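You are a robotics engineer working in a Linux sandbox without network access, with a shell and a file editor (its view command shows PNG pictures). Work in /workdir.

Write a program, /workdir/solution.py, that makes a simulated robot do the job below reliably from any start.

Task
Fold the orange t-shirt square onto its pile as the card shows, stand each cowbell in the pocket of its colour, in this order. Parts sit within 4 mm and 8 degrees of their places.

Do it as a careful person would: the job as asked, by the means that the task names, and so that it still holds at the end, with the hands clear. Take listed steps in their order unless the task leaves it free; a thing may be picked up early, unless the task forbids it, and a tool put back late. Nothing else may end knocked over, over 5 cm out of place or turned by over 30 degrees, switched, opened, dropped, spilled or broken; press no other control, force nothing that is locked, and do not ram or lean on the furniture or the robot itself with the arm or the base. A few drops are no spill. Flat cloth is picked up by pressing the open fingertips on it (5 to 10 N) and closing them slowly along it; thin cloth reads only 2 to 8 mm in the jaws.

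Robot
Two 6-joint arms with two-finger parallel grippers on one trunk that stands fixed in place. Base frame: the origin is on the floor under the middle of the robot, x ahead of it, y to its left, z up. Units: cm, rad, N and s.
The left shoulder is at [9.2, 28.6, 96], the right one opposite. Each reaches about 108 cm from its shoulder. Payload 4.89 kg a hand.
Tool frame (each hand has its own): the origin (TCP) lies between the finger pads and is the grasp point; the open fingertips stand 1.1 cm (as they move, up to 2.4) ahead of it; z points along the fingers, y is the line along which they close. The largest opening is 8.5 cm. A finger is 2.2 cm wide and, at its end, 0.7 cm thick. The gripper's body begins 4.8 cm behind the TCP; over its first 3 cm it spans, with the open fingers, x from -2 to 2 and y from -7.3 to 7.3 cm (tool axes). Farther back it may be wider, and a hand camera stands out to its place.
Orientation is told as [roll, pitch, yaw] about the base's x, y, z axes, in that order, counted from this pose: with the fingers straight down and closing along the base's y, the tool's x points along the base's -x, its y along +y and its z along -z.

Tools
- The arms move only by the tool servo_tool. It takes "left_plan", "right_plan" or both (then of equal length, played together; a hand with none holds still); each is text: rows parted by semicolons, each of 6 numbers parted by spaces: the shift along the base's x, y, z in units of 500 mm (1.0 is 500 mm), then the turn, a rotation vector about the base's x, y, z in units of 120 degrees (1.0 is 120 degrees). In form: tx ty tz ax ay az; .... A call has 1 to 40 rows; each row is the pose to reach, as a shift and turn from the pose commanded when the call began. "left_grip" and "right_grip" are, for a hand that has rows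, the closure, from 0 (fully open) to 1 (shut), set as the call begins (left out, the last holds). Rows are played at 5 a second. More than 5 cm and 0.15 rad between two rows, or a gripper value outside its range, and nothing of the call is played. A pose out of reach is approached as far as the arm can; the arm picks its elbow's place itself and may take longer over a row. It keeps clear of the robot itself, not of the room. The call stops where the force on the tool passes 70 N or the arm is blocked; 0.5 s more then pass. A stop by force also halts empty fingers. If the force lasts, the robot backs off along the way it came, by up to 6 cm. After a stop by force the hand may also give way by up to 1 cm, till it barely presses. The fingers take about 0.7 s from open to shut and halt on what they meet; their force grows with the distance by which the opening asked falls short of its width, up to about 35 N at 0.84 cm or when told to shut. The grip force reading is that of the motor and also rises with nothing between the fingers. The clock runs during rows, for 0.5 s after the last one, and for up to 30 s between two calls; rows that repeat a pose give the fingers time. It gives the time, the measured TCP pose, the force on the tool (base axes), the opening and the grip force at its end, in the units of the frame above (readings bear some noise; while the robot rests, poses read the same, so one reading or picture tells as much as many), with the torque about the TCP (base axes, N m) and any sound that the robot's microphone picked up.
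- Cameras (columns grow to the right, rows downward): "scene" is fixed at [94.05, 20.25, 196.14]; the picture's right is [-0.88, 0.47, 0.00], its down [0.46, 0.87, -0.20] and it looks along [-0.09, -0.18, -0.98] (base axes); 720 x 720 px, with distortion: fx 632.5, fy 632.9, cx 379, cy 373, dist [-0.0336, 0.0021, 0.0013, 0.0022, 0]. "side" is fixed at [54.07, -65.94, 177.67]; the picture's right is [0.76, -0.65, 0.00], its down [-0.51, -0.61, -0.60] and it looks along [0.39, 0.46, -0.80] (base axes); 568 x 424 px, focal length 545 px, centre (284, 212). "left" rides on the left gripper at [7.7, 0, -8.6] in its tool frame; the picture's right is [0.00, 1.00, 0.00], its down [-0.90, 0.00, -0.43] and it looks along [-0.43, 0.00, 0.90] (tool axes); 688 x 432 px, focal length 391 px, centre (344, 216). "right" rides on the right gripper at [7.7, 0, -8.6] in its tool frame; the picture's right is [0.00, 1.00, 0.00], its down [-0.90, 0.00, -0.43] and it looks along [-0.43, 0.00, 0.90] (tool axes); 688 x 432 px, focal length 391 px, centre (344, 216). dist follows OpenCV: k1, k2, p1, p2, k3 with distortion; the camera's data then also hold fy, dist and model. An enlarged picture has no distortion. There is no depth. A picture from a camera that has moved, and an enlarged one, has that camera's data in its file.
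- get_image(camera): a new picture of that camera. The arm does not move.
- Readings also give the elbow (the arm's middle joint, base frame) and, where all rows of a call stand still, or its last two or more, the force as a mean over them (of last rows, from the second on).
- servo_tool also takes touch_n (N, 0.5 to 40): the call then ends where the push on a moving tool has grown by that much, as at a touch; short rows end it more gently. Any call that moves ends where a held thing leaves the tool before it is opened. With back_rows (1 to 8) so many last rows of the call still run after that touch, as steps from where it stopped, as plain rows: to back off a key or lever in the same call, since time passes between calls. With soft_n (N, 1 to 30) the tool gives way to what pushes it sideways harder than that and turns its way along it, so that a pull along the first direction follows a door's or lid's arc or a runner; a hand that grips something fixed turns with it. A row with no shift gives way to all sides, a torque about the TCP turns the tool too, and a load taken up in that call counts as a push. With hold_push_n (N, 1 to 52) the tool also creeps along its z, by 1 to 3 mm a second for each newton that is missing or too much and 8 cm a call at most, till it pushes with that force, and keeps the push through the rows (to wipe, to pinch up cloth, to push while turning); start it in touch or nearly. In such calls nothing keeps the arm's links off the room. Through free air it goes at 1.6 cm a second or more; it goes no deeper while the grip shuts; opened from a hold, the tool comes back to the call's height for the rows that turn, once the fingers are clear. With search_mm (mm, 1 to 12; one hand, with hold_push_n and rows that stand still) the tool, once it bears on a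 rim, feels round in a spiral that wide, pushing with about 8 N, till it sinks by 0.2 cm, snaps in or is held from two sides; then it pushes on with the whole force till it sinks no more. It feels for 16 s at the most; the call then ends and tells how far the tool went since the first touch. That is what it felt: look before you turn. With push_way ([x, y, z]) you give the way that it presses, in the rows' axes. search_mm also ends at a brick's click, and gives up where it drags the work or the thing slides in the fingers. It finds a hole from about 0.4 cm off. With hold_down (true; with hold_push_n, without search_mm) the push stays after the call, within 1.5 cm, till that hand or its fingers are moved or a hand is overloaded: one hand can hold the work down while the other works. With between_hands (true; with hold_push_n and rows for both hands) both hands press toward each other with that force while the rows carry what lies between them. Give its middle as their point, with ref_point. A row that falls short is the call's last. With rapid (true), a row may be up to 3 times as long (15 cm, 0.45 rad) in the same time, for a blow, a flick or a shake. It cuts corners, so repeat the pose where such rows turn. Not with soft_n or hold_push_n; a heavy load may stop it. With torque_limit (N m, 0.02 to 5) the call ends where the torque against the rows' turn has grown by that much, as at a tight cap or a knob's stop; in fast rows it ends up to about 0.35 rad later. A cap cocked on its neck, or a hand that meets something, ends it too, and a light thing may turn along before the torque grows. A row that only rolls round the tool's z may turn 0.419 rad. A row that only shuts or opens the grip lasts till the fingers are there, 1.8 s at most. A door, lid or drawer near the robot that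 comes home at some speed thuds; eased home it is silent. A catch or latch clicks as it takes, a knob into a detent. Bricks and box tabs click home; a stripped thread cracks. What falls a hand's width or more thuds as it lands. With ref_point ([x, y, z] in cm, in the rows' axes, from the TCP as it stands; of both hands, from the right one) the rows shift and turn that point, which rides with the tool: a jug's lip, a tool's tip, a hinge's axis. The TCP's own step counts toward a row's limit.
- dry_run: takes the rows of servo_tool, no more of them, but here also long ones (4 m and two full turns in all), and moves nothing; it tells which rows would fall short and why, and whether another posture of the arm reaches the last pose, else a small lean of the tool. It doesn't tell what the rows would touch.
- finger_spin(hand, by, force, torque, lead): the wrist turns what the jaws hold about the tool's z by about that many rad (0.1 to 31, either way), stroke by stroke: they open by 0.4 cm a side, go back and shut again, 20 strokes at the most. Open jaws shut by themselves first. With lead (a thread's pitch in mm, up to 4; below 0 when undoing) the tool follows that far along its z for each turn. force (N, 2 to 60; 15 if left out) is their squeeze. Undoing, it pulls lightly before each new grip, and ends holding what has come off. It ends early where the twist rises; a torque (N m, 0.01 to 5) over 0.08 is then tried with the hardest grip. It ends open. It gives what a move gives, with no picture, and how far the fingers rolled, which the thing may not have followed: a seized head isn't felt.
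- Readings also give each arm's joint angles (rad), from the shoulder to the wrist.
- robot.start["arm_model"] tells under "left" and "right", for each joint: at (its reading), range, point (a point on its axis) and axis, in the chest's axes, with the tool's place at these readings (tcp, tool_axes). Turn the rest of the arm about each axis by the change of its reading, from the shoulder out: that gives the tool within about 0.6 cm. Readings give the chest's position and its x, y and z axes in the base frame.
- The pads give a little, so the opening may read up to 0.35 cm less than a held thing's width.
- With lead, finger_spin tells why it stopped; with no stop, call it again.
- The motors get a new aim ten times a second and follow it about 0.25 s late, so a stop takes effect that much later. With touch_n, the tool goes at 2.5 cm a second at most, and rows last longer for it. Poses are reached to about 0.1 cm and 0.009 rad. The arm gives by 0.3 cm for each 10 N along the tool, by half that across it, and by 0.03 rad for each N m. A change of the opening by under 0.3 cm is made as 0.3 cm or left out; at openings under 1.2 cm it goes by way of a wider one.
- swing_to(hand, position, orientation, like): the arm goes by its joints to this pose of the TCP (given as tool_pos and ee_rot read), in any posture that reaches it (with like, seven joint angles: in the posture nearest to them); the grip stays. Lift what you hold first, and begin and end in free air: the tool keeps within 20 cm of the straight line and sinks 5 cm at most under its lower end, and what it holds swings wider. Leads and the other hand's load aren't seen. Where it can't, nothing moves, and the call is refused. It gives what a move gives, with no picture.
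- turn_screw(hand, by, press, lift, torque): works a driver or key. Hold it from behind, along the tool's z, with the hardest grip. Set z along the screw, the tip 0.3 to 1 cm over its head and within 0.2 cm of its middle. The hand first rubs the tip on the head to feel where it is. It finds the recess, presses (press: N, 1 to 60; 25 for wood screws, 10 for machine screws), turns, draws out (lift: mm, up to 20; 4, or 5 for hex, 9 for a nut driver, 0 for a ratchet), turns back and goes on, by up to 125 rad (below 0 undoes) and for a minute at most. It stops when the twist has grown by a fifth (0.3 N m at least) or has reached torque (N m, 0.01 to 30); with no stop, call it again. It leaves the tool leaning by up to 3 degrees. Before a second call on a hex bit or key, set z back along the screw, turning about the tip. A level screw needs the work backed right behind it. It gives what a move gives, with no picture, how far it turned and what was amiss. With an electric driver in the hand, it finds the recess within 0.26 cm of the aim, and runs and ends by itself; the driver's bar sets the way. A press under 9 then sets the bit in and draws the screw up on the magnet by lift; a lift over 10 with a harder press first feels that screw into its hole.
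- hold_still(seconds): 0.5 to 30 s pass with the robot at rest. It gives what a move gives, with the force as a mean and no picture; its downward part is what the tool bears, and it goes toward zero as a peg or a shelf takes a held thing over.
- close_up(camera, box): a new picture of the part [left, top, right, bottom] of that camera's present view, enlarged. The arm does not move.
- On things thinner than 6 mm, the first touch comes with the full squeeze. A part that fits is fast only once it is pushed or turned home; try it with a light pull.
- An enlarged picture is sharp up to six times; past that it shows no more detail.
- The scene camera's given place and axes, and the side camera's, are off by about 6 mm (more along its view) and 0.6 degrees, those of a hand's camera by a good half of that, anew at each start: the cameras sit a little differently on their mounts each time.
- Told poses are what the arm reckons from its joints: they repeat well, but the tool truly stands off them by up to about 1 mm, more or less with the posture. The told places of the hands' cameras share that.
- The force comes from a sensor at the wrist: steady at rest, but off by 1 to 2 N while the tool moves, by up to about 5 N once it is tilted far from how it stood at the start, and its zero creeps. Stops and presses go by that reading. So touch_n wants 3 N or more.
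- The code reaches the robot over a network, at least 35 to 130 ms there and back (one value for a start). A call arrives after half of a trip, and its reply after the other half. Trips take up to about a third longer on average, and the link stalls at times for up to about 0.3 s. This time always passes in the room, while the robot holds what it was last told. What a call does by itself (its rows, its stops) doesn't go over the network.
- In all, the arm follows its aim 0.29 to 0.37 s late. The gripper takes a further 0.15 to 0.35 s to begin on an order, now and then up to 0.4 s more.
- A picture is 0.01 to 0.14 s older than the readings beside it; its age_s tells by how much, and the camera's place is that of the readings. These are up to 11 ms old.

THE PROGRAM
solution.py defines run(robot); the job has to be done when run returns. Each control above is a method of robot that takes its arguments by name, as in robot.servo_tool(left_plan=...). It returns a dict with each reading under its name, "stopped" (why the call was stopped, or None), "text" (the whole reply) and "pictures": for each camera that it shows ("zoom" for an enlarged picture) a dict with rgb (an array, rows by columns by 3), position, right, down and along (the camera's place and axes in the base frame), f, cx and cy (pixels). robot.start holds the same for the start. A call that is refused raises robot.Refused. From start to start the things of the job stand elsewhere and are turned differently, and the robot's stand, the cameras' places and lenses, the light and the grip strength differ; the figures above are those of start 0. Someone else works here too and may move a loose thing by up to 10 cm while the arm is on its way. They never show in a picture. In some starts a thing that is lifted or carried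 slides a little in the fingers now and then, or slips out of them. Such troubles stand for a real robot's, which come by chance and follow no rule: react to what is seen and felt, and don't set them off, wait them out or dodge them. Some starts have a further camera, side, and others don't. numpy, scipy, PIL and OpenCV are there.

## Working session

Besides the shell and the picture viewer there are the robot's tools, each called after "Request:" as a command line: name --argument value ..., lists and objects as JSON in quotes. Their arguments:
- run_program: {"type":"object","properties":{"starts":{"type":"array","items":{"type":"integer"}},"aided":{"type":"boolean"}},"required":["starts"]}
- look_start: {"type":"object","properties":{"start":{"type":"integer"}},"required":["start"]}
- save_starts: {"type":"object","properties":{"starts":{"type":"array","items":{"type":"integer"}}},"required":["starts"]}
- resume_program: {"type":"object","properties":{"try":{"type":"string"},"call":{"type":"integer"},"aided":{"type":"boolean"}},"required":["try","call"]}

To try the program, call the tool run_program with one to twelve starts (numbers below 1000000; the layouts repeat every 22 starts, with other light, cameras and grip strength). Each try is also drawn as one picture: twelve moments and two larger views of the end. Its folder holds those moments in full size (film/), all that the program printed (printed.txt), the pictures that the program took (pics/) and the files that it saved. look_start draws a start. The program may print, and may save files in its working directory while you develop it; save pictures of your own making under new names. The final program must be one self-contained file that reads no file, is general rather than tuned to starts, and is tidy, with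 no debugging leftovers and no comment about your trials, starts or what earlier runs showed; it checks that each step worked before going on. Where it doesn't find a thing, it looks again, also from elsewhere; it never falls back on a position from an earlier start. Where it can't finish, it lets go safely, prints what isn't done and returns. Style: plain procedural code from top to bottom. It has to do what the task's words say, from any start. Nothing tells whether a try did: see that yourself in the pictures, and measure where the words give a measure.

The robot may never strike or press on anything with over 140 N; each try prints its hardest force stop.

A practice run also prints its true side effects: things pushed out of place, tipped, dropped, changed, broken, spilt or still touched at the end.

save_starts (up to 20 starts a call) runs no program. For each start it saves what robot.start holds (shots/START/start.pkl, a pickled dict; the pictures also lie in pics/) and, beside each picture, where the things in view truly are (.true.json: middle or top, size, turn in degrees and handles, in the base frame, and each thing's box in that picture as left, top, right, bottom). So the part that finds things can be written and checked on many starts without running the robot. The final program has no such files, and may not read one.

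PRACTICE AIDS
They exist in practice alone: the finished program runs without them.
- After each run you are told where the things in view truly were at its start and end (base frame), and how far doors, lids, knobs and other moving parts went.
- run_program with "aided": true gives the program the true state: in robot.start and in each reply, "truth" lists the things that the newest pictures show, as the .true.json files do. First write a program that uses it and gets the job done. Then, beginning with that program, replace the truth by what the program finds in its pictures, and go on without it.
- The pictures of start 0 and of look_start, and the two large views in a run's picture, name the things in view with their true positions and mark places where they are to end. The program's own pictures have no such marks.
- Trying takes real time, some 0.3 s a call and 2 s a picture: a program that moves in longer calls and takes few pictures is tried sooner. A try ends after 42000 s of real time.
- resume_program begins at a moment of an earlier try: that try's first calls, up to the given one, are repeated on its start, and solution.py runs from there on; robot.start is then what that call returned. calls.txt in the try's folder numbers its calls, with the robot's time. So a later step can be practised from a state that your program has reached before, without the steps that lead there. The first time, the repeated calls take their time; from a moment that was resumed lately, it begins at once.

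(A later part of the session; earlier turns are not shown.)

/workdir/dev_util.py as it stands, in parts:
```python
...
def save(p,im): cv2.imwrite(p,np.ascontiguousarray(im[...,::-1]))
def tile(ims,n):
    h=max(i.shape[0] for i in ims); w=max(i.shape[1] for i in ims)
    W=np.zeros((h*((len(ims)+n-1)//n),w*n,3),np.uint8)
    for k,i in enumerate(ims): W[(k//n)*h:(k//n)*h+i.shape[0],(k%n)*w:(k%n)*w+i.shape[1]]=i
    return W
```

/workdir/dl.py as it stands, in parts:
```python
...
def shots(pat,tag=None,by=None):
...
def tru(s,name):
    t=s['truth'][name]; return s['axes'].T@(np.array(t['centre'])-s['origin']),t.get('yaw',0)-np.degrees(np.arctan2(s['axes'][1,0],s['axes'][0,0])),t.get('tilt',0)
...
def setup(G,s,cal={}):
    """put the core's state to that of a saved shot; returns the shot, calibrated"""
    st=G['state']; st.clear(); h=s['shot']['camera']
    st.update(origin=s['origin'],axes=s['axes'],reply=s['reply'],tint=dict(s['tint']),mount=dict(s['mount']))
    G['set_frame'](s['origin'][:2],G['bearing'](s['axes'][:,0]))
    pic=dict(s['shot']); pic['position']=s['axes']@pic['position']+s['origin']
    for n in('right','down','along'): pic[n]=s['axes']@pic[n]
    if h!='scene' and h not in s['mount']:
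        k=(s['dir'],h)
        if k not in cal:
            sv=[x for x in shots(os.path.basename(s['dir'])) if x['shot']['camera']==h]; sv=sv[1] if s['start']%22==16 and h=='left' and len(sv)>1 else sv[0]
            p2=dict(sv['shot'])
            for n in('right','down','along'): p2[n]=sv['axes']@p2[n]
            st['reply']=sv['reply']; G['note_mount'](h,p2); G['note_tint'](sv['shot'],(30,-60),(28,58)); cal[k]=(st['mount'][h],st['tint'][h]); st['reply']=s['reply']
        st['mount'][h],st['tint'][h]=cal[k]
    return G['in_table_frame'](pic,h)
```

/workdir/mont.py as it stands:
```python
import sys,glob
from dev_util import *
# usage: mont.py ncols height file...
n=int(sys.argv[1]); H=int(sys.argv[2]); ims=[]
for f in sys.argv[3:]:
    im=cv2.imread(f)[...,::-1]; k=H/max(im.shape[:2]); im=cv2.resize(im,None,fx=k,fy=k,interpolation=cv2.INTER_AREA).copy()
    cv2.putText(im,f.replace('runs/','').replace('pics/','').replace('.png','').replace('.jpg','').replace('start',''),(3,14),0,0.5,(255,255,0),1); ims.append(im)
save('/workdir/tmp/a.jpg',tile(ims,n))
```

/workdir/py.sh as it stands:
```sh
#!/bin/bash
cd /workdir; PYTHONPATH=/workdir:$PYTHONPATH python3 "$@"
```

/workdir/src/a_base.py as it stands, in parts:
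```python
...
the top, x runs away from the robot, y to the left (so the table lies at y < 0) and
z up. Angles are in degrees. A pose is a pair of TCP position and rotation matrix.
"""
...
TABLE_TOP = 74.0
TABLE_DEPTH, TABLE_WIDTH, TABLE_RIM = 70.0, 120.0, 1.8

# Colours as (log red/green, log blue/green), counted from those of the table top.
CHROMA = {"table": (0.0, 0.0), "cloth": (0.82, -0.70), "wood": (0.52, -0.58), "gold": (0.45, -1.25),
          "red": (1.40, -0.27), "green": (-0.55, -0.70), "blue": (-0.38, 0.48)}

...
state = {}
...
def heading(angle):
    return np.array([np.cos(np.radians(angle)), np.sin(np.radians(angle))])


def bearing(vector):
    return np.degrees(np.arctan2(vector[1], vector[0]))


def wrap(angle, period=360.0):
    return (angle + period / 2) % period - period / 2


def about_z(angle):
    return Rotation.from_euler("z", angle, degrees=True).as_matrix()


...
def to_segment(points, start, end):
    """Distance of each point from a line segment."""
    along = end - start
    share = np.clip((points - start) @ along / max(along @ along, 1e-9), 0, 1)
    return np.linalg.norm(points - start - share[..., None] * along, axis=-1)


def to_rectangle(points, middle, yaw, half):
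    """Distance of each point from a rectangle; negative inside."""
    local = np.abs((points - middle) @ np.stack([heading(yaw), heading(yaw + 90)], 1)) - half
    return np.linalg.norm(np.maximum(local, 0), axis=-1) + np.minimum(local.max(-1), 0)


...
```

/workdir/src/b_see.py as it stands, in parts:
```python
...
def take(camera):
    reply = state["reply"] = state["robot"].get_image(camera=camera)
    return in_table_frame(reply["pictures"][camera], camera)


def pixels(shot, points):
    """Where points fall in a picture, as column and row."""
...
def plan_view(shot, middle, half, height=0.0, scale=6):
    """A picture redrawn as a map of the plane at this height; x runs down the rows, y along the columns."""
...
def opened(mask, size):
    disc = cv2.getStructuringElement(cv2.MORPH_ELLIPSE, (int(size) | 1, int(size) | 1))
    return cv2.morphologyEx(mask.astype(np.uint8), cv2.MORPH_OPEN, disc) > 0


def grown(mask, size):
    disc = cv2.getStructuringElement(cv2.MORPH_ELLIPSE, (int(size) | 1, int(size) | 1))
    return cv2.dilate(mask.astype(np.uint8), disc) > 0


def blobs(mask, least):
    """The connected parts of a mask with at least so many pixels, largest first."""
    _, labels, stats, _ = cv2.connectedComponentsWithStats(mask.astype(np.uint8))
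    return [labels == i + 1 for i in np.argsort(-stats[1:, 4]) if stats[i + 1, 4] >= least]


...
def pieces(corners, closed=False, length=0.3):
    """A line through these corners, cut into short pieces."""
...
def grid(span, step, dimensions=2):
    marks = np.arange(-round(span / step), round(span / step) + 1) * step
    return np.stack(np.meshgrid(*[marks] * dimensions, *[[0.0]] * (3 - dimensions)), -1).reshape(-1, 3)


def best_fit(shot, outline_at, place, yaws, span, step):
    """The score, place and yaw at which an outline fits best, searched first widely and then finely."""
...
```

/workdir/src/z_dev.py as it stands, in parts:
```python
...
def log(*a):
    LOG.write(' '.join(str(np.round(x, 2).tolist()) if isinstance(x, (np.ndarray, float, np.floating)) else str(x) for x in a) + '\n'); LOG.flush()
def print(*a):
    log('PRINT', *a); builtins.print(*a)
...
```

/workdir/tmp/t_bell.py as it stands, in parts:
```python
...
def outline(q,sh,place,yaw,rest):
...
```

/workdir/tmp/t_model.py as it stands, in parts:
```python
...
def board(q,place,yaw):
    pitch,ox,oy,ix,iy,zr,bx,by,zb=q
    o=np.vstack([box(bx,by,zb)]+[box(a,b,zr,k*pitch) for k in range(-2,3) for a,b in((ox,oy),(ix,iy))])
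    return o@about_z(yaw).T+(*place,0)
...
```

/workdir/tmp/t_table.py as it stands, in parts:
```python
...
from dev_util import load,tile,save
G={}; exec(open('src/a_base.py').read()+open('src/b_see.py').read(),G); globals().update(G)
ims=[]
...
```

View /workdir/tmp/a.jpg

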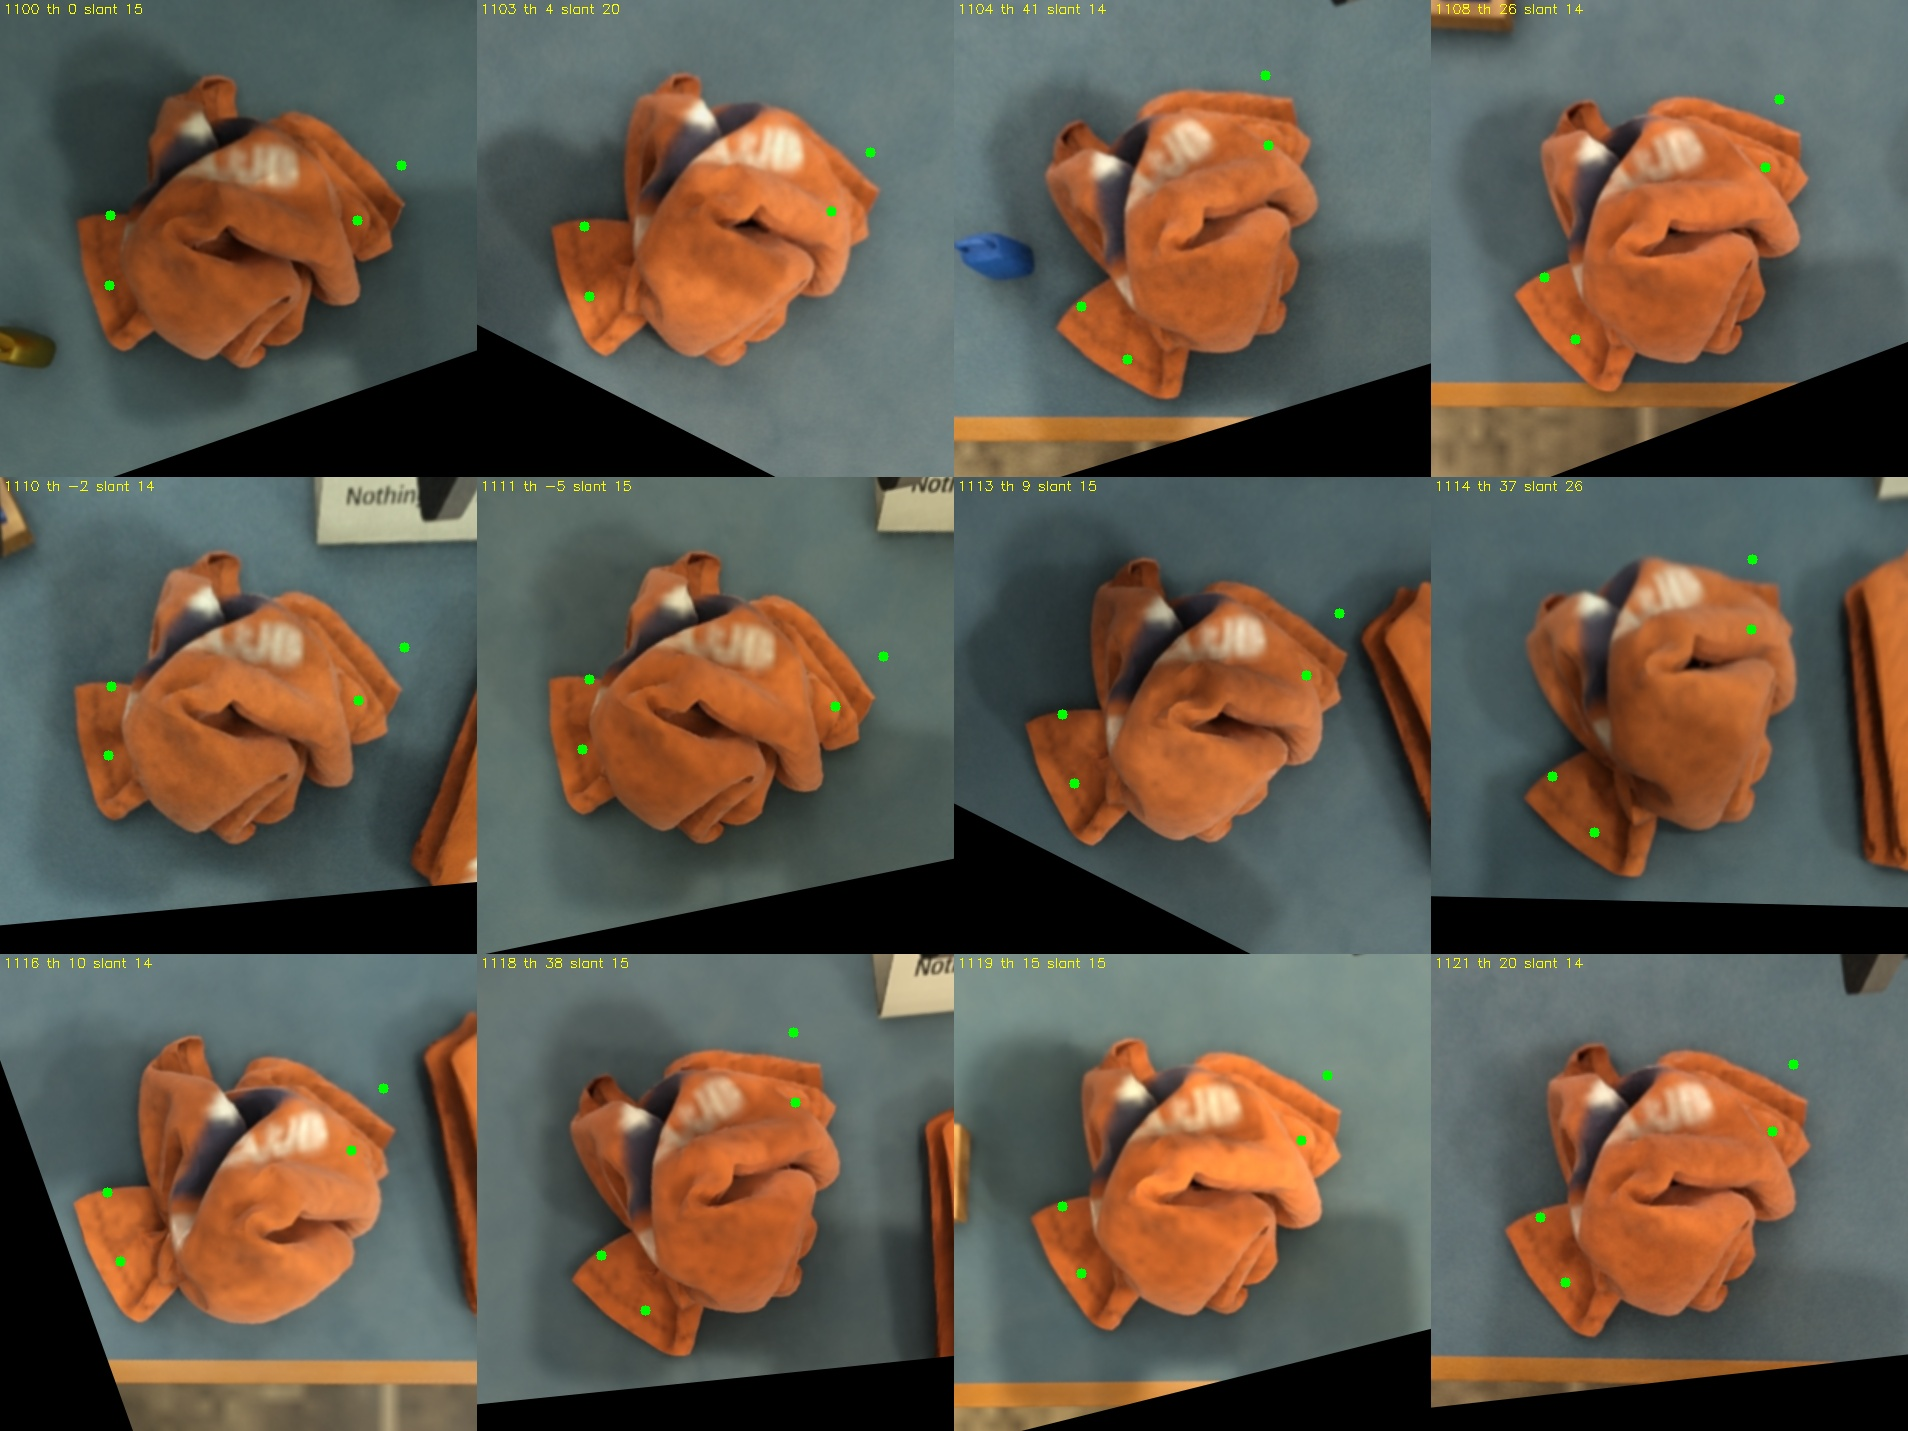

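```bash
cd /workdir; ls runs/011_start797 runs/011_start797/pics | head -80; python3 mont.py 5 400 runs/011_start{797,819,863,907}/s0[2-6]*.jpg
```

```text
runs/011_start797:
calls.txt
film
film.png
log.txt
pics
printed.txt
s01_pile.jpg
s02_lay1.jpg
s03_fold1.jpg
s04_fold2.jpg
s05_fold3.jpg
s06_turned.jpg
s07_mid.jpg
s08_held.jpg
s09_top.jpg
s10_patted.jpg
solution.py

runs/011_start797/pics:
000_left.json
000_left.png
000_right.json
000_right.png
000_scene.json
000_scene.png
000_side.json
000_side.png
002_right.json
002_right.png
014_left.json
014_left.png
015_right.json
015_right.png
018_left.json
018_left.png
019_right.json
019_right.png
025_zoom.json
025_zoom.png
029_right.json
029_right.png
040_left.json
040_left.png
044_left.json
044_left.png
045_right.json
045_right.png
047_left.json
047_left.png
048_right.json
048_right.png
054_left.json
054_left.png
059_left.json
059_left.png
060_right.json
060_right.png
062_left.json
062_left.png
063_right.json
063_right.png
066_left.json
066_left.png
067_right.json
067_right.png
073_left.json
073_left.png
084_left.json
084_left.png
089_right.json
089_right.png
091_right.json
091_right.png
093_zoom.json
093_zoom.png
096_right.json
096_right.png
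097_zoom.json
097_zoom.png
```

View /workdir/tmp/a.jpg

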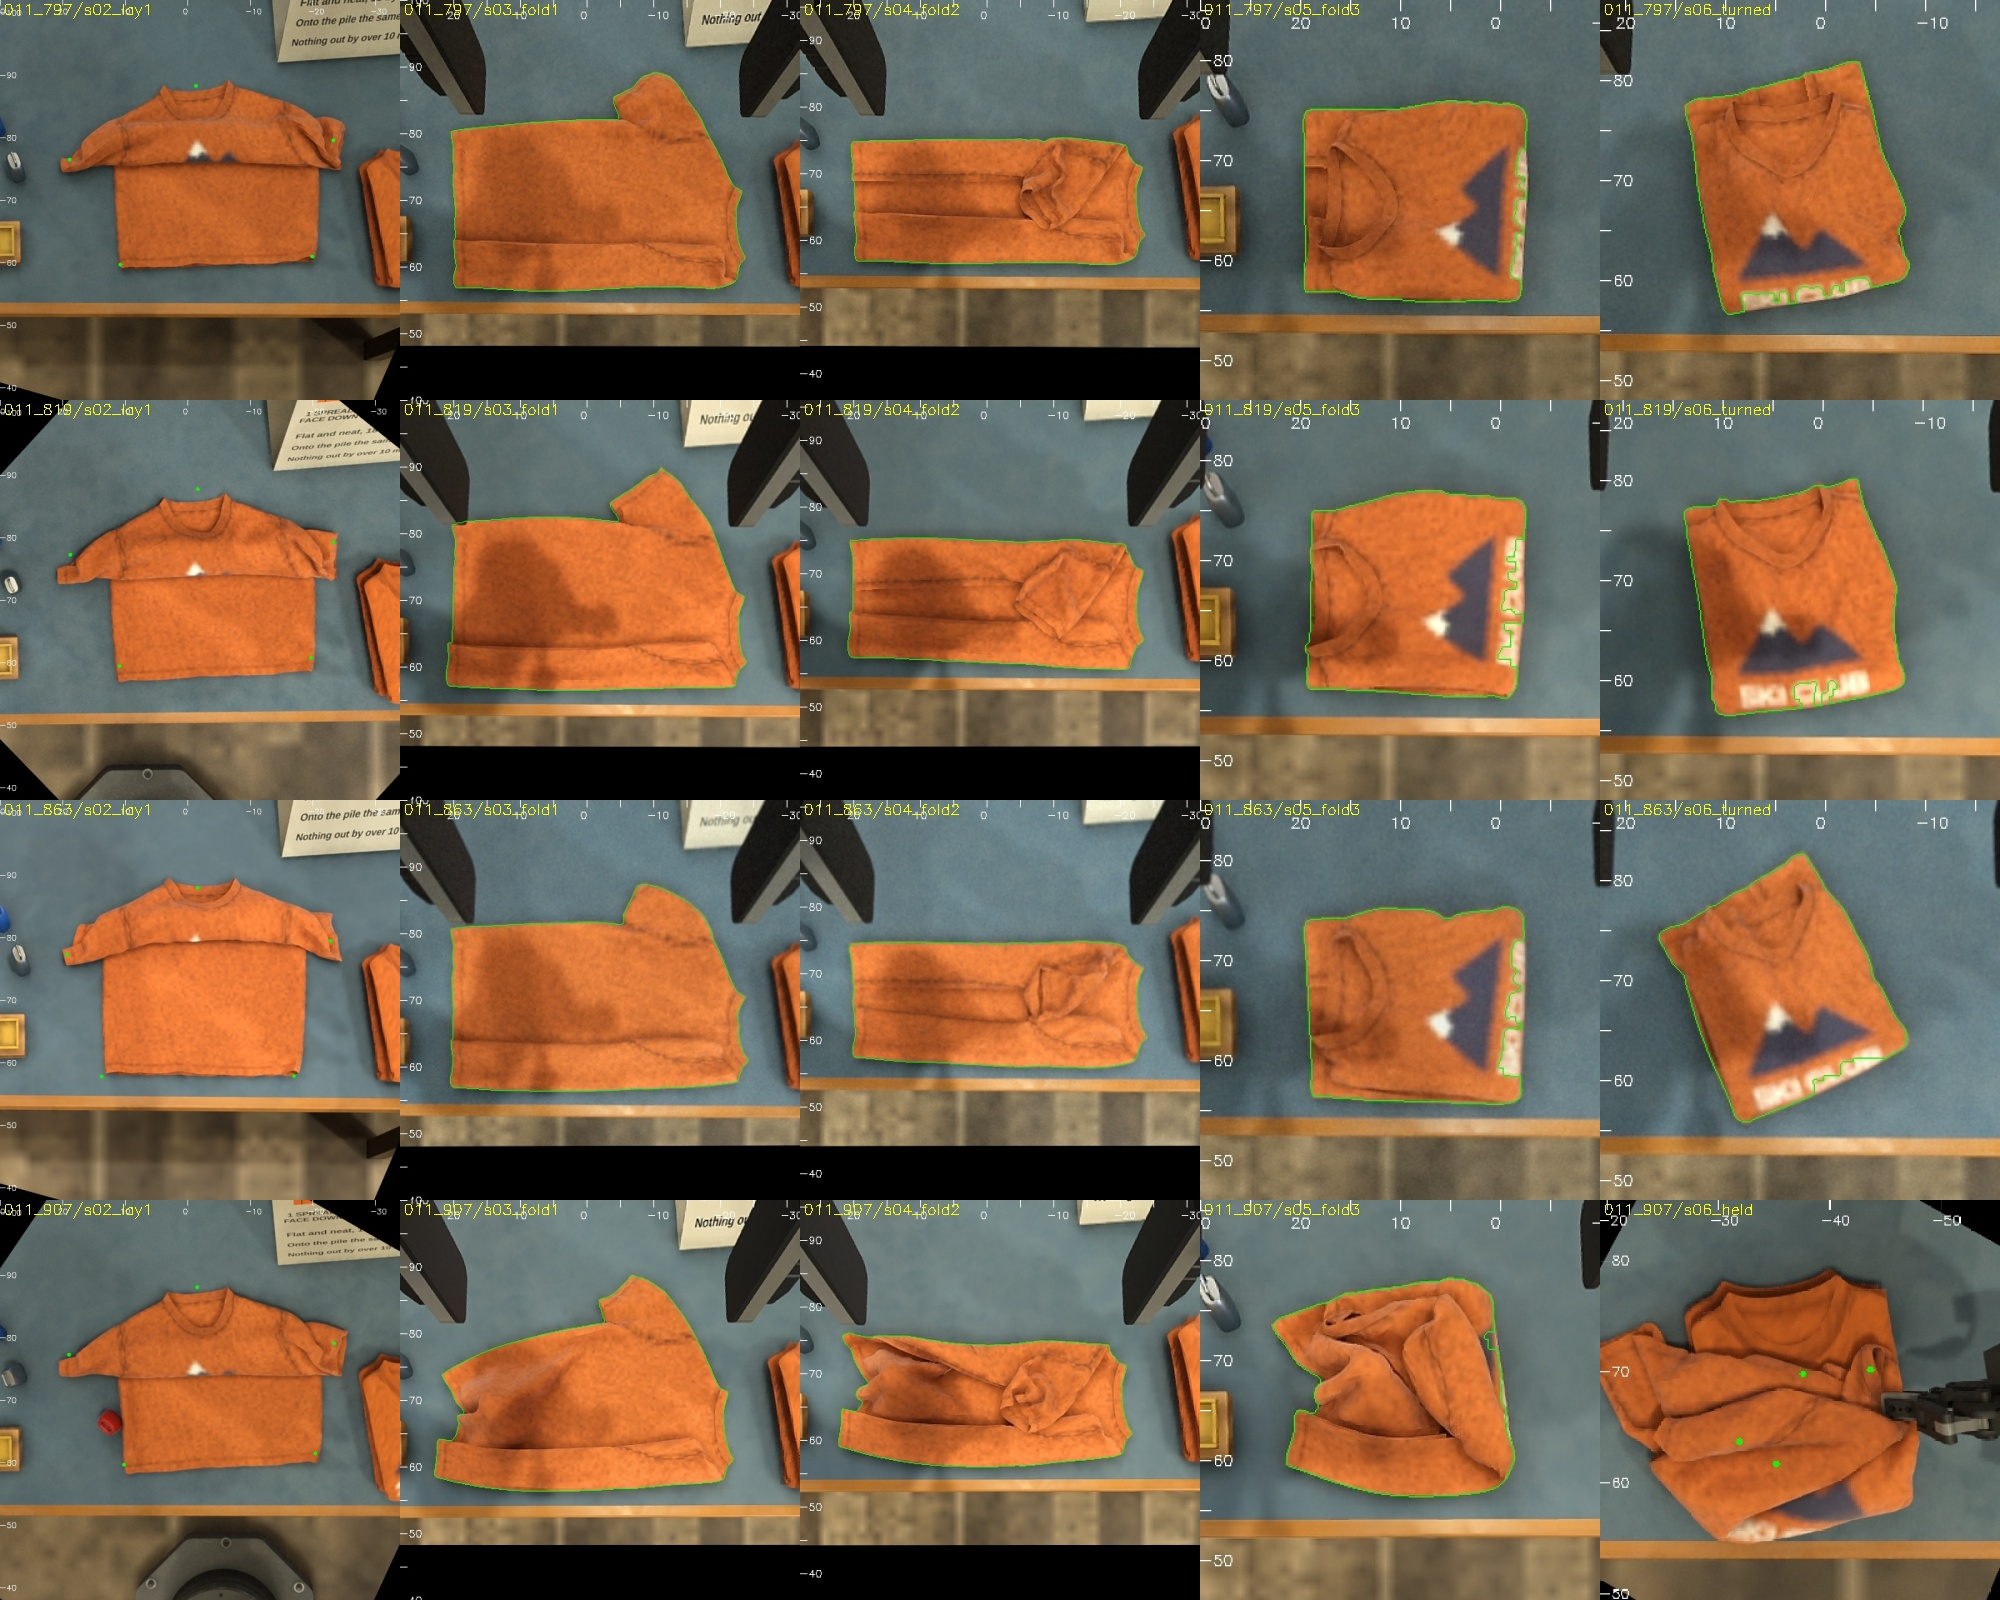

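```bash
cd /workdir; python3 - <<'E'
s=open('src/a_base.py').read()
s=s.replace("TABLE_DEPTH, TABLE_WIDTH, TABLE_RIM = 70.0, 120.0, 1.8\n","""TABLE_DEPTH, TABLE_WIDTH, TABLE_RIM = 68.0, 122.0, 1.8
BOARD_HALF = np.array([3.32, 13.5])
POCKET_PITCH, POCKET_FLOOR, POCKET_RIM = 5.4, 1.8, 2.4
PILE_HEIGHT = 4.1
COLOURS = ("gold", "silver", "red", "green", "blue")
""")
s=s.replace('''CHROMA = {"table": (0.0, 0.0), "cloth": (0.82, -0.70), "wood": (0.52, -0.58), "gold": (0.45, -1.25),
          "red": (1.40, -0.27), "green": (-0.55, -0.70), "blue": (-0.38, 0.48)}''','''CHROMA = {"gold": (0.45, -1.25), "silver": (0.12, -0.08), "red": (1.40, -0.27), "green": (-0.55, -0.70),
          "blue": (-0.38, 0.48), "cloth": (0.82, -0.70), "wood": (0.52, -0.58)}''')
open('src/a_base.py','w').write(s)
E
cat > src/c_find.py <<'E'


def on_table(places, margin=0.0):
    middle = np.array([TABLE_DEPTH, -TABLE_WIDTH]) / 2
    return to_rectangle(places, middle, 0.0, np.abs(middle)) < -margin


def nearest_colour(chroma, names):
    """For each chroma, the index of the name that it resembles most."""
    return np.linalg.norm(chroma[..., None, :] - np.array([CHROMA[name] for name in names]), axis=-1).argmin(-1)


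def chroma_inside(shot, corners):
    """The colour of the part of a picture that these points span."""
    mask = np.zeros(shot["rgb"].shape[:2], np.uint8)
    cv2.fillConvexPoly(mask, cv2.convexHull(pixels(shot, corners).astype(np.int32)), 1)
    logs = np.log(np.array(cv2.mean(shot["rgb"], mask)[:3]) + 3)
    return logs[::2] - logs[1] - state["tint"][shot["camera"]]


# ---------------------------------------------------------------- finding the board

def box(middle, yaw, half, height):
    corners = np.array([(1, 1), (-1, 1), (-1, -1), (1, -1)]) * half @ about_z(yaw)[:2, :2].T + middle
    return np.column_stack([corners, np.full(4, height)])


def pocket_place(board, index):
    return board[0] + (index - 2) * POCKET_PITCH * heading(board[1] + 90)


def board_outline(place, yaw):
    lines = [box(place, yaw, BOARD_HALF, POCKET_FLOOR)]
    for index in range(5):
        lines += [box(pocket_place((place, yaw), index), yaw, half, POCKET_RIM) for half in ((2.4, 1.79), (2.0, 1.42))]
    return np.vstack([pieces(line, True, 0.5) for line in lines])


def fit_board(shot, board, span):
    """The board's middle and yaw (across its length) near a guess, or None."""
    score, place, yaw = best_fit(shot, board_outline, board[0], board[1] + np.arange(-3, 4) * 2.0, span, 0.2)
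    return (place, yaw) if score > 0.33 else None


def spot_board(shot):
    """Searches a whole picture for the board: a bar of its size that is not coloured like the table."""
    view = plan_view(shot, (30, -45), (40, 55), 2.0, 2)
    odd = (view["seen"] & on_table(view["places"], -1) & (np.linalg.norm(view["chroma"], axis=-1) > 0.22)).astype(np.float32)
    window = grid(16, 0.5)[:, 1::-1].reshape(65, 65, 2)
    best = (0.0,)
    for yaw in range(0, 180, 5):
        gap = to_rectangle(window, np.zeros(2), yaw, BOARD_HALF)
        inside, around = gap < -0.3, (gap > 0.5) & (gap < 2.5)
        scores = cv2.filter2D(odd, -1, (inside / inside.sum() - around / around.sum()).astype(np.float32))
        if scores.max() > best[0]:
            best = scores.max(), view["places"].reshape(-1, 2)[scores.argmax()], yaw
    return fit_board(shot, best[1:], 2.0) if best[0] > 0.55 else None


def pocket_colours(shot, board):
    """The pockets' colours along the board, or None unless they are the five of the bells."""
    chroma = [chroma_inside(shot, box(pocket_place(board, index), board[1], (1.5, 1.0), 2.1)) for index in range(5)]
    names = [COLOURS[index] for index in nearest_colour(np.array(chroma), COLOURS)]
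    return names if len(set(names)) == 5 else None


# ---------------------------------------------------------------- finding the bells

def bell_rings():
    """Points on the bell's mouth, shoulder and crown; x is its long side and z runs up to its loop."""
    angles = np.radians(np.arange(0, 360, 15))
    oval = np.column_stack([np.sign(part) * np.abs(part) ** 0.59 for part in (np.cos(angles), np.sin(angles))] + [np.ones(24)])
    return np.vstack([oval * ring for ring in ((1.81, 1.25, 0.0), (1.42, 0.99, 4.0), (1.24, 0.88, 4.4))])


BELL_BODY = bell_rings()
BELL_LOOP = np.array([(-0.86, 0, 4.5), (-0.86, 0, 5.52), (-0.61, 0, 5.77), (0.61, 0, 5.77), (0.86, 0, 5.52), (0.86, 0, 4.5)])
LYING = Rotation.from_euler("zy", [90, 94], degrees=True).as_matrix()


def bell_pose(place, yaw, floor=0.0, lying=False):
    """The pose of the middle of the mouth of a bell that stands or lies at this place."""
    turn = about_z(yaw) @ LYING if lying else about_z(yaw)
    return np.array([*(place - 2.95 * turn[:2, 2]), floor + 1.25 * lying]), turn


def bell_place(pose):
    return pose[0][:2] + 2.95 * pose[1][:2, 2]


def stands(pose):
    return pose[1][2, 2] > 0.9


def bell_outline(shot, pose):
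    body, loop = (points @ pose[1].T + pose[0] for points in (BELL_BODY, BELL_LOOP))
    hull = cv2.convexHull(pixels(shot, body).astype(np.float32), returnPoints=False)[:, 0]
    wire = pieces(loop)
    across = np.cross(wire[:, 1] - wire[:, 0], wire[:, 0] - shot["position"])
    across = 0.15 * (across / np.linalg.norm(across, axis=1, keepdims=True))[:, None]
    crown = [pieces(body[-24:], True)] if stands(pose) else []
    return np.vstack([pieces(body[hull], True), wire + across, wire - across, *crown])


def bell_colour(shot, pose):
    core = (BELL_BODY * (0.7, 0.7, 0.8) + (0, 0, 0.6)) @ pose[1].T + pose[0]
    return list(CHROMA)[nearest_colour(chroma_inside(shot, core), CHROMA)]


def fit_bell(shot, place, span, floor=0.0):
    """The score and pose of the bell, standing or lying, that fits best near a place."""
    fits = []
    for lying in (False, True):
        score, found, yaw = best_fit(shot, lambda at, yaw: bell_outline(shot, bell_pose(at, yaw, floor, lying)),
                                     place, np.arange(0, 180 + 180 * lying, 15.0), span, 0.2)
        fits.append((score, bell_pose(found, yaw, floor, lying)))
    return max(fits, key=lambda fit: fit[0])


def spot_bell(shot, colour, middle, half):
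    """Searches a part of the table for a bell: tries its outline on each patch that has its colour."""
    view = plan_view(shot, middle, half, 2.2, 4)
    to_board = to_rectangle(view["places"], *state["board"], BOARD_HALF)
    free = ~grown(~view["seen"], 5) & on_table(view["places"], -1) & (to_board > 0.6)
    kinds = nearest_colour(view["chroma"], CHROMA)
    patches = kinds == COLOURS.index(colour)
    if colour == "silver":
        ground = cv2.medianBlur((view["light"] * 40).astype(np.uint8), 31) / 40
        patches &= ~grown(opened(~patches, 3), 5)
        patches &= (np.abs(view["light"] - ground) > 0.25) | (view["chroma"][..., 0] > 0.13)
    fits = [fit_bell(shot, view["places"][patch].mean(0), 1.8) for patch in blobs(grown(opened(patches & free, 2), 3), 25)[:5]]
    fits = [fit for fit in fits if fit[0] > 0.3 and bell_colour(shot, fit[1]) == colour]
    return max(fits, key=lambda fit: fit[0], default=(0.0, None))


# ---------------------------------------------------------------- finding cloth

def cloth_mask(view):
    """Where a view shows orange cloth, its print included."""
    red, scale = view["chroma"][..., 0], view["scale"]
    warm = (red > np.where(on_table(view["places"], 1.0), 0.42, 0.7)) & (view["chroma"][..., 1] < -0.3)
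    orange = opened(warm & view["seen"] & (nearest_colour(view["chroma"], ("cloth", "gold", "red")) == 0), 0.5 * scale)
    gaps = ~grown(~grown(orange, 5 * scale), 5 * scale)
    printed = (np.linalg.norm(view["chroma"], axis=-1) > 0.17) & on_table(view["places"], 1.0) & view["seen"]
    return opened(orange | opened(gaps & printed, 0.5 * scale), 0.5 * scale)


def outline_of(view, mask):
    contour = max(cv2.findContours(mask.astype(np.uint8), cv2.RETR_EXTERNAL, cv2.CHAIN_APPROX_NONE)[0], key=len)[:, 0]
    return view["places"][contour[:, 1], contour[:, 0]]


def rectangle_of(outline, near_yaw=0.0):
    """The smallest rectangle round an outline as middle, yaw and half sizes; of its four yaws, the nearest."""
    yaw = near_yaw + wrap(cv2.minAreaRect(outline.astype(np.float32))[2] - near_yaw, 90)
    local = outline @ about_z(yaw)[:2, :2]
    return about_z(yaw)[:2, :2] @ (local.max(0) + local.min(0)) / 2, yaw, np.ptp(local, axis=0) / 2


def cloth_bodies(shot):
    """The outlines of the bulky pieces of cloth in a picture, largest first."""
    view = plan_view(shot, (21, -75), (24, 48), 3.0, 3)
    mask = cloth_mask(view)
    for hole in blobs(~mask, 1)[1:]:
        mask |= hole
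    return [outline_of(view, part) for part in blobs(opened(mask, 9 * 3), 120 * 9)]


def shirt_outline(shot, middle, half, height):
    """The outline of the loose shirt, or None."""
    view = plan_view(shot, middle, half, height, 6)
    places = view["places"]
    apart = (to_rectangle(places, *state["pile"]) > 0.8) & (to_rectangle(places, *state["board"], BOARD_HALF) > 1.0)
    parts = blobs(opened(cloth_mask(view) & apart, 7), 150 * 36)
    return outline_of(view, parts[0]) if parts else None


def heap_ends(outline):
    """The corner of the sleeve that sticks out beside the heap's deepest notch, and the tip opposite to it."""
    hull = np.sort(cv2.convexHull(outline.astype(np.float32), returnPoints=False)[:, 0])
    bays = [np.take(outline, range(a, b + 1), 0, mode="wrap") for a, b in zip(hull, [*hull[1:], hull[0] + len(outline)])]
    bay = max(bays, key=lambda points: to_segment(points, points[0], points[-1]).sum())
    axis = bearing(outline.mean(0) - max(bay[0], bay[-1], key=lambda end: wrap(bearing(end - outline.mean(0)) - bearing(bay.mean(0) - outline.mean(0)))))
    return outline[np.argmin(outline @ heading(axis - 15))], outline[np.argmax(outline @ heading(axis + 12))]
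E
cat > tmp/t_find.py <<'E'
from dl import *
import time
G=core('a_base.py','b_see.py','c_find.py'); globals().update(G)
for s in shots('012_*',tag='survey'):
    sh=setup(G,s)
    if sh['camera']=='scene': continue
    if sh['camera']=='right' and s['tag']=='survey' and s['start']!=1116:
        t=time.time(); B=cloth_bodies(sh); print(s['start'],'cloth',[(np.round(r[0]).tolist(),round(r[1]),np.round(r[2],1).tolist()) for r in map(rectangle_of,B)],'true',np.round(tru(s,'pile1')[0][:2]),round(tru(s,'pile1')[1]+90),np.round(tru(s,'orange t-shirt')[0][:2]),round(time.time()-t,2)); continue
    t=time.time(); b=spot_board(sh); p,y,_=tru(s,'prize board')
    out='%d %s %s board %s'%(s['start'],s['tag'],sh['camera'],None if b is None else (np.round(b[0]-p[:2],1).tolist(),round(wrap(b[1]-y,180),1),''.join(c[0] for c in pocket_colours(sh,b) or ['-'])))
    state['board']=b or (p[:2],y)
    for c in COLOURS:
        sc,pose=spot_bell(sh,c,(25,-35),(28,38)); p=tru(s,c+' cowbell')[0]; uv=pixels(sh,p); vis=10<uv[0]<678 and 10<uv[1]<422
        out+=' | %s %.2f %s%s%s'%(c[:3],sc,'-' if pose is None else '%.1f'%np.linalg.norm(bell_place(pose)-p[:2]),'' if pose is None or stands(pose)==(p[2]>2) else ' REST','' if vis else ' (out)')
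    print(out,round(time.time()-t,1))
E
./py.sh tmp/t_find.py
```

```text
1100 survey left board ([-0.1, 0.0], np.float64(-0.2), 'gsrgb') | gol 0.72 0.1 | sil 0.46 0.1 | red 0.00 - | gre 0.00 - (out) | blu 0.59 0.1 0.8
1100 cloth [([18.0, -99.0], 13, [10.8, 9.4]), ([22.0, -62.0], -45, [9.8, 8.7])] true [ 19. -99.] 14 [ 22. -62.] 0.02
1100 survey2 left board ([-0.0, -0.0], np.float64(-0.2), 'gsrgb') | gol 0.73 0.1 | sil 0.49 0.1 | red 0.00 - | gre 0.00 - (out) | blu 0.59 0.1 0.9
1103 survey left board ([-0.1, -0.3], np.float64(-0.6), 'gsrgb') | gol 0.00 - | sil 0.56 0.2 | red 0.63 0.3 | gre 0.00 - (out) | blu 0.56 0.3 0.9
1103 cloth [([14.0, -98.0], -7, [10.8, 9.7]), ([25.0, -64.0], -45, [7.0, 8.1])] true [ 15. -98.] -7 [ 22. -63.] 0.02
1103 survey2 left board ([-0.1, -0.3], np.float64(-0.6), 'gsrgb') | gol 0.00 - | sil 0.59 0.3 | red 0.62 0.3 | gre 0.00 - (out) | blu 0.58 0.5 0.9
1104 survey left board ([-0.1, 0.1], np.float64(0.0), 'gsrgb') | gol 0.73 0.2 | sil 0.34 55.6 REST (out) | red 0.69 0.1 | gre 0.53 0.2 | blu 0.56 0.3 0.9
1104 cloth [([21.0, -101.0], 0, [10.7, 9.3]), ([14.0, -61.0], 13, [9.0, 9.0])] true [  21. -101.] -2 [ 14. -61.] 0.02
1104 survey2 left board ([-0.1, 0.1], np.float64(0.0), 'gsrgb') | gol 0.74 0.2 | sil 0.32 55.7 REST (out) | red 0.68 0.2 | gre 0.53 0.2 | blu 0.54 0.2 1.0
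1108 survey left board ([0.3, 0.2], np.float64(-0.5), 'gsrgb') | gol 0.73 0.2 | sil 0.56 0.3 | red 0.68 0.3 | gre 0.47 0.2 | blu 0.62 0.4 0.9
1108 cloth [([20.0, -89.0], -29, [10.8, 9.1]), ([14.0, -58.0], 0, [8.3, 9.2])] true [ 21. -89.] -29 [ 14. -58.] 0.02
1108 survey2 left board ([0.3, 0.2], np.float64(-0.5), 'gsrgb') | gol 0.74 0.3 | sil 0.61 0.4 | red 0.68 0.3 | gre 0.47 0.3 | blu 0.61 0.4 0.9
1110 survey left board ([-0.0, 0.4], np.float64(0.0), 'bgrsg') | gol 0.74 0.3 | sil 0.57 0.3 | red 0.63 0.3 | gre 0.58 0.4 | blu 0.00 - (out) 0.8
1110 cloth [([19.0, -89.0], -21, [10.7, 9.2]), ([24.0, -65.0], -15, [8.4, 9.9])] true [ 19. -89.] -21 [ 24. -65.] 0.01
1110 survey2 left board ([-0.0, 0.3], np.float64(0.0), 'bgrsg') | gol 0.75 0.2 | sil 0.66 0.1 | red 0.63 0.3 | gre 0.60 0.3 | blu 0.00 - (out) 0.8
1111 survey left board ([0.0, -0.2], np.float64(-0.3), 'bgrsg') | gol 0.72 0.2 | sil 0.48 0.2 | red 0.66 0.2 | gre 0.00 - (out) | blu 0.60 0.2 0.8
1111 cloth [([18.0, -102.0], -9, [10.8, 9.3]), ([23.0, -67.0], -17, [8.4, 10.0])] true [  18. -103.] -10 [ 24. -67.] 0.01
1111 survey2 left board ([0.0, -0.2], np.float64(-0.3), 'bgrsg') | gol 0.72 0.2 | sil 0.60 0.3 | red 0.66 0.1 | gre 0.00 - (out) | blu 0.60 0.2 0.8
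1113 survey left board ([0.1, -0.1], np.float64(-0.0), 'gsrgb') | gol 0.76 0.2 | sil 0.33 72.4 REST (out) | red 0.67 0.2 | gre 0.61 0.2 | blu 0.55 0.1 0.8
1113 cloth [([21.0, -89.0], 20, [10.8, 9.6]), ([24.0, -66.0], -45, [7.3, 7.9])] true [ 22. -89.] 20 [ 22. -65.] 0.01
1113 survey2 left board ([0.1, -0.1], np.float64(-0.0), 'gsrgb') | gol 0.76 0.2 | sil 0.66 0.2 | red 0.72 0.2 | gre 0.61 0.2 | blu 0.53 0.1 0.8
1114 survey left board ([0.1, -0.0], np.float64(-0.2), 'gsrgb') | gol 0.00 - | sil 0.52 0.1 | red 0.69 0.0 | gre 0.36 0.1 (out) | blu 0.56 0.1 0.9
1114 cloth [([20.0, -85.0], 4, [10.9, 9.3]), ([20.0, -63.0], 0, [8.7, 8.2])] true [ 20. -85.] 5 [ 21. -63.] 0.01
1114 survey2 left board ([0.1, -0.0], np.float64(-0.2), 'gsrgb') | gol 0.00 - | sil 0.57 0.4 | red 0.69 0.1 | gre 0.62 0.2 | blu 0.56 0.0 0.8Traceback (most recent call last):
  File "/workdir/tmp/t_find.py", line 5, in <module>
    sh=setup(G,s)
  File "/workdir/dl.py", line 33, in setup
    st['reply']=sv['reply']; G['note_mount'](h,p2); G['note_tint'](sv['shot'],(30,-60),(28,58)); cal[k]=(st['mount'][h],st['tint'][h]); st['reply']=s['reply']
                                                    ~~~~~~~~~~~~~~^^^^^^^^^^^^^^^^^^^^^^^^^^^^^
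  File "core", line 276, in note_tint
    return _quantile_unchecked(
        a, q, axis, out, overwrite_input, method, keepdims, weights)
    return _ureduce(a,
                    func=_quantile_ureduce_func,
    ...<5 lines>...
                    overwrite_input=overwrite_input,
                    method=method)
    r = func(a, **kwargs)
    result = _quantile(arr,
                       quantiles=q,
    ...<2 lines>...
                       out=out,
                       weights=wgt)
    slices_having_nans = np.isnan(arr[-1, ...])
                                  ~~~^^^^^^^^^
IndexError: index -1 is out of bounds for axis 0 with size 0
```

```bash
cd /workdir; sed -i "s/sv=sv\[1\] if s\['start'\]%22==16 and h=='left' and len(sv)>1 else sv\[0\]/sv=sv[1] if s['start']%22==16 and h=='left' and len(sv)>1 else sv[0]/" dl.py; cat > tmp/t_dbg.py <<'E'
from dl import *
G=core('a_base.py','b_see.py','c_find.py'); globals().update(G)
ims=[]
for s in shots('012_*',tag='survey'):
    if s['tag']!='survey' or s['shot']['camera']!='left' or s['start'] not in(1100,1103,1114): continue
    sh=setup(G,s); c='red' if s['start']==1100 else 'gold'; p,y,_=tru(s,c+' cowbell'); v=plan_view(sh,p[:2],6,2.2,30)
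    ims.append(v['rgb'][::-1,::-1]); ims.append((np.array([(255,200,0),(128,128,128),(255,0,0),(0,255,0),(0,0,255),(255,100,0),(120,80,40)],np.uint8)[nearest_colour(v['chroma'],CHROMA)])[::-1,::-1])
    sc,pose=fit_bell(sh,p[:2],1.5); core_=(BELL_BODY * (0.7, 0.7, 0.8) + (0, 0, 0.6)) @ pose[1].T + pose[0]; print(p,sc,bell_colour(sh,pose),chroma_inside(sh,core_))
save('tmp/a.jpg',tile(ims,6))
R={}
for s in shots('012_*'):
    t=s['tag'].split()
    if t[0] in('bell','hover','lying'):
        try: sh=setup(G,s)
        except Exception: continue
        p,y,_=tru(s,t[1]+' cowbell'); sc,pose=fit_bell(sh,p[:2],.6); core_=(BELL_BODY * (0.7, 0.7, 0.8) + (0, 0, 0.6)) @ pose[1].T + pose[0]; R.setdefault((t[1],t[0]),[]).append(chroma_inside(sh,core_))
for k in sorted(R): print(k,np.round(np.mean(R[k],0),2),np.round(np.min(R[k],0),2),np.round(np.max(R[k],0),2))
E
./py.sh tmp/t_dbg.py
```

```text
[  3.2275531  -31.88050242   2.9       ] 0.752394493566891 wood [ 0.71974492 -0.17494647]
[ 11.85755261 -26.11823974   2.9       ] 0.6855384225871562 wood [ 0.21846382 -0.41413422]
[  3.21473968 -31.61330936   2.9       ] 0.642039869859858 wood [ 0.32649585 -0.71809042]
('blue', 'bell') [-0.25  0.43] [-0.42  0.28] [-0.04  0.52]
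('blue', 'hover') [-0.31  0.47] [-0.44  0.34] [-0.11  0.55]
('blue', 'lying') [-0.39  0.46] [-0.48  0.43] [-0.31  0.51]
('gold', 'bell') [ 0.43 -1.26] [ 0.36 -1.42] [ 0.48 -0.97]
('gold', 'hover') [ 0.44 -1.27] [ 0.33 -1.45] [ 0.52 -0.77]
('gold', 'lying') [ 0.42 -1.28] [ 0.3  -1.48] [ 0.46 -0.9 ]
('green', 'bell') [-0.48 -0.67] [-0.63 -0.77] [-0.39 -0.6 ]
('green', 'hover') [-0.46 -0.64] [-0.72 -0.77] [-0.22 -0.49]
('green', 'lying') [-0.54 -0.69] [-0.67 -0.78] [-0.34 -0.56]
('red', 'bell') [ 1.18 -0.24] [ 0.94 -0.29] [ 1.48 -0.19]
('red', 'hover') [ 1.41 -0.26] [ 1.04 -0.3 ] [ 1.63 -0.19]
('red', 'lying') [ 1.46 -0.29] [ 1.41 -0.3 ] [ 1.51 -0.28]
('silver', 'bell') [ 0.19 -0.12] [ 0.17 -0.14] [ 0.21 -0.1 ]
('silver', 'hover') [ 0.17 -0.08] [ 0.12 -0.14] [ 0.21 -0.04]
('silver', 'lying') [ 0.19 -0.12] [ 0.18 -0.13] [ 0.19 -0.08]
```

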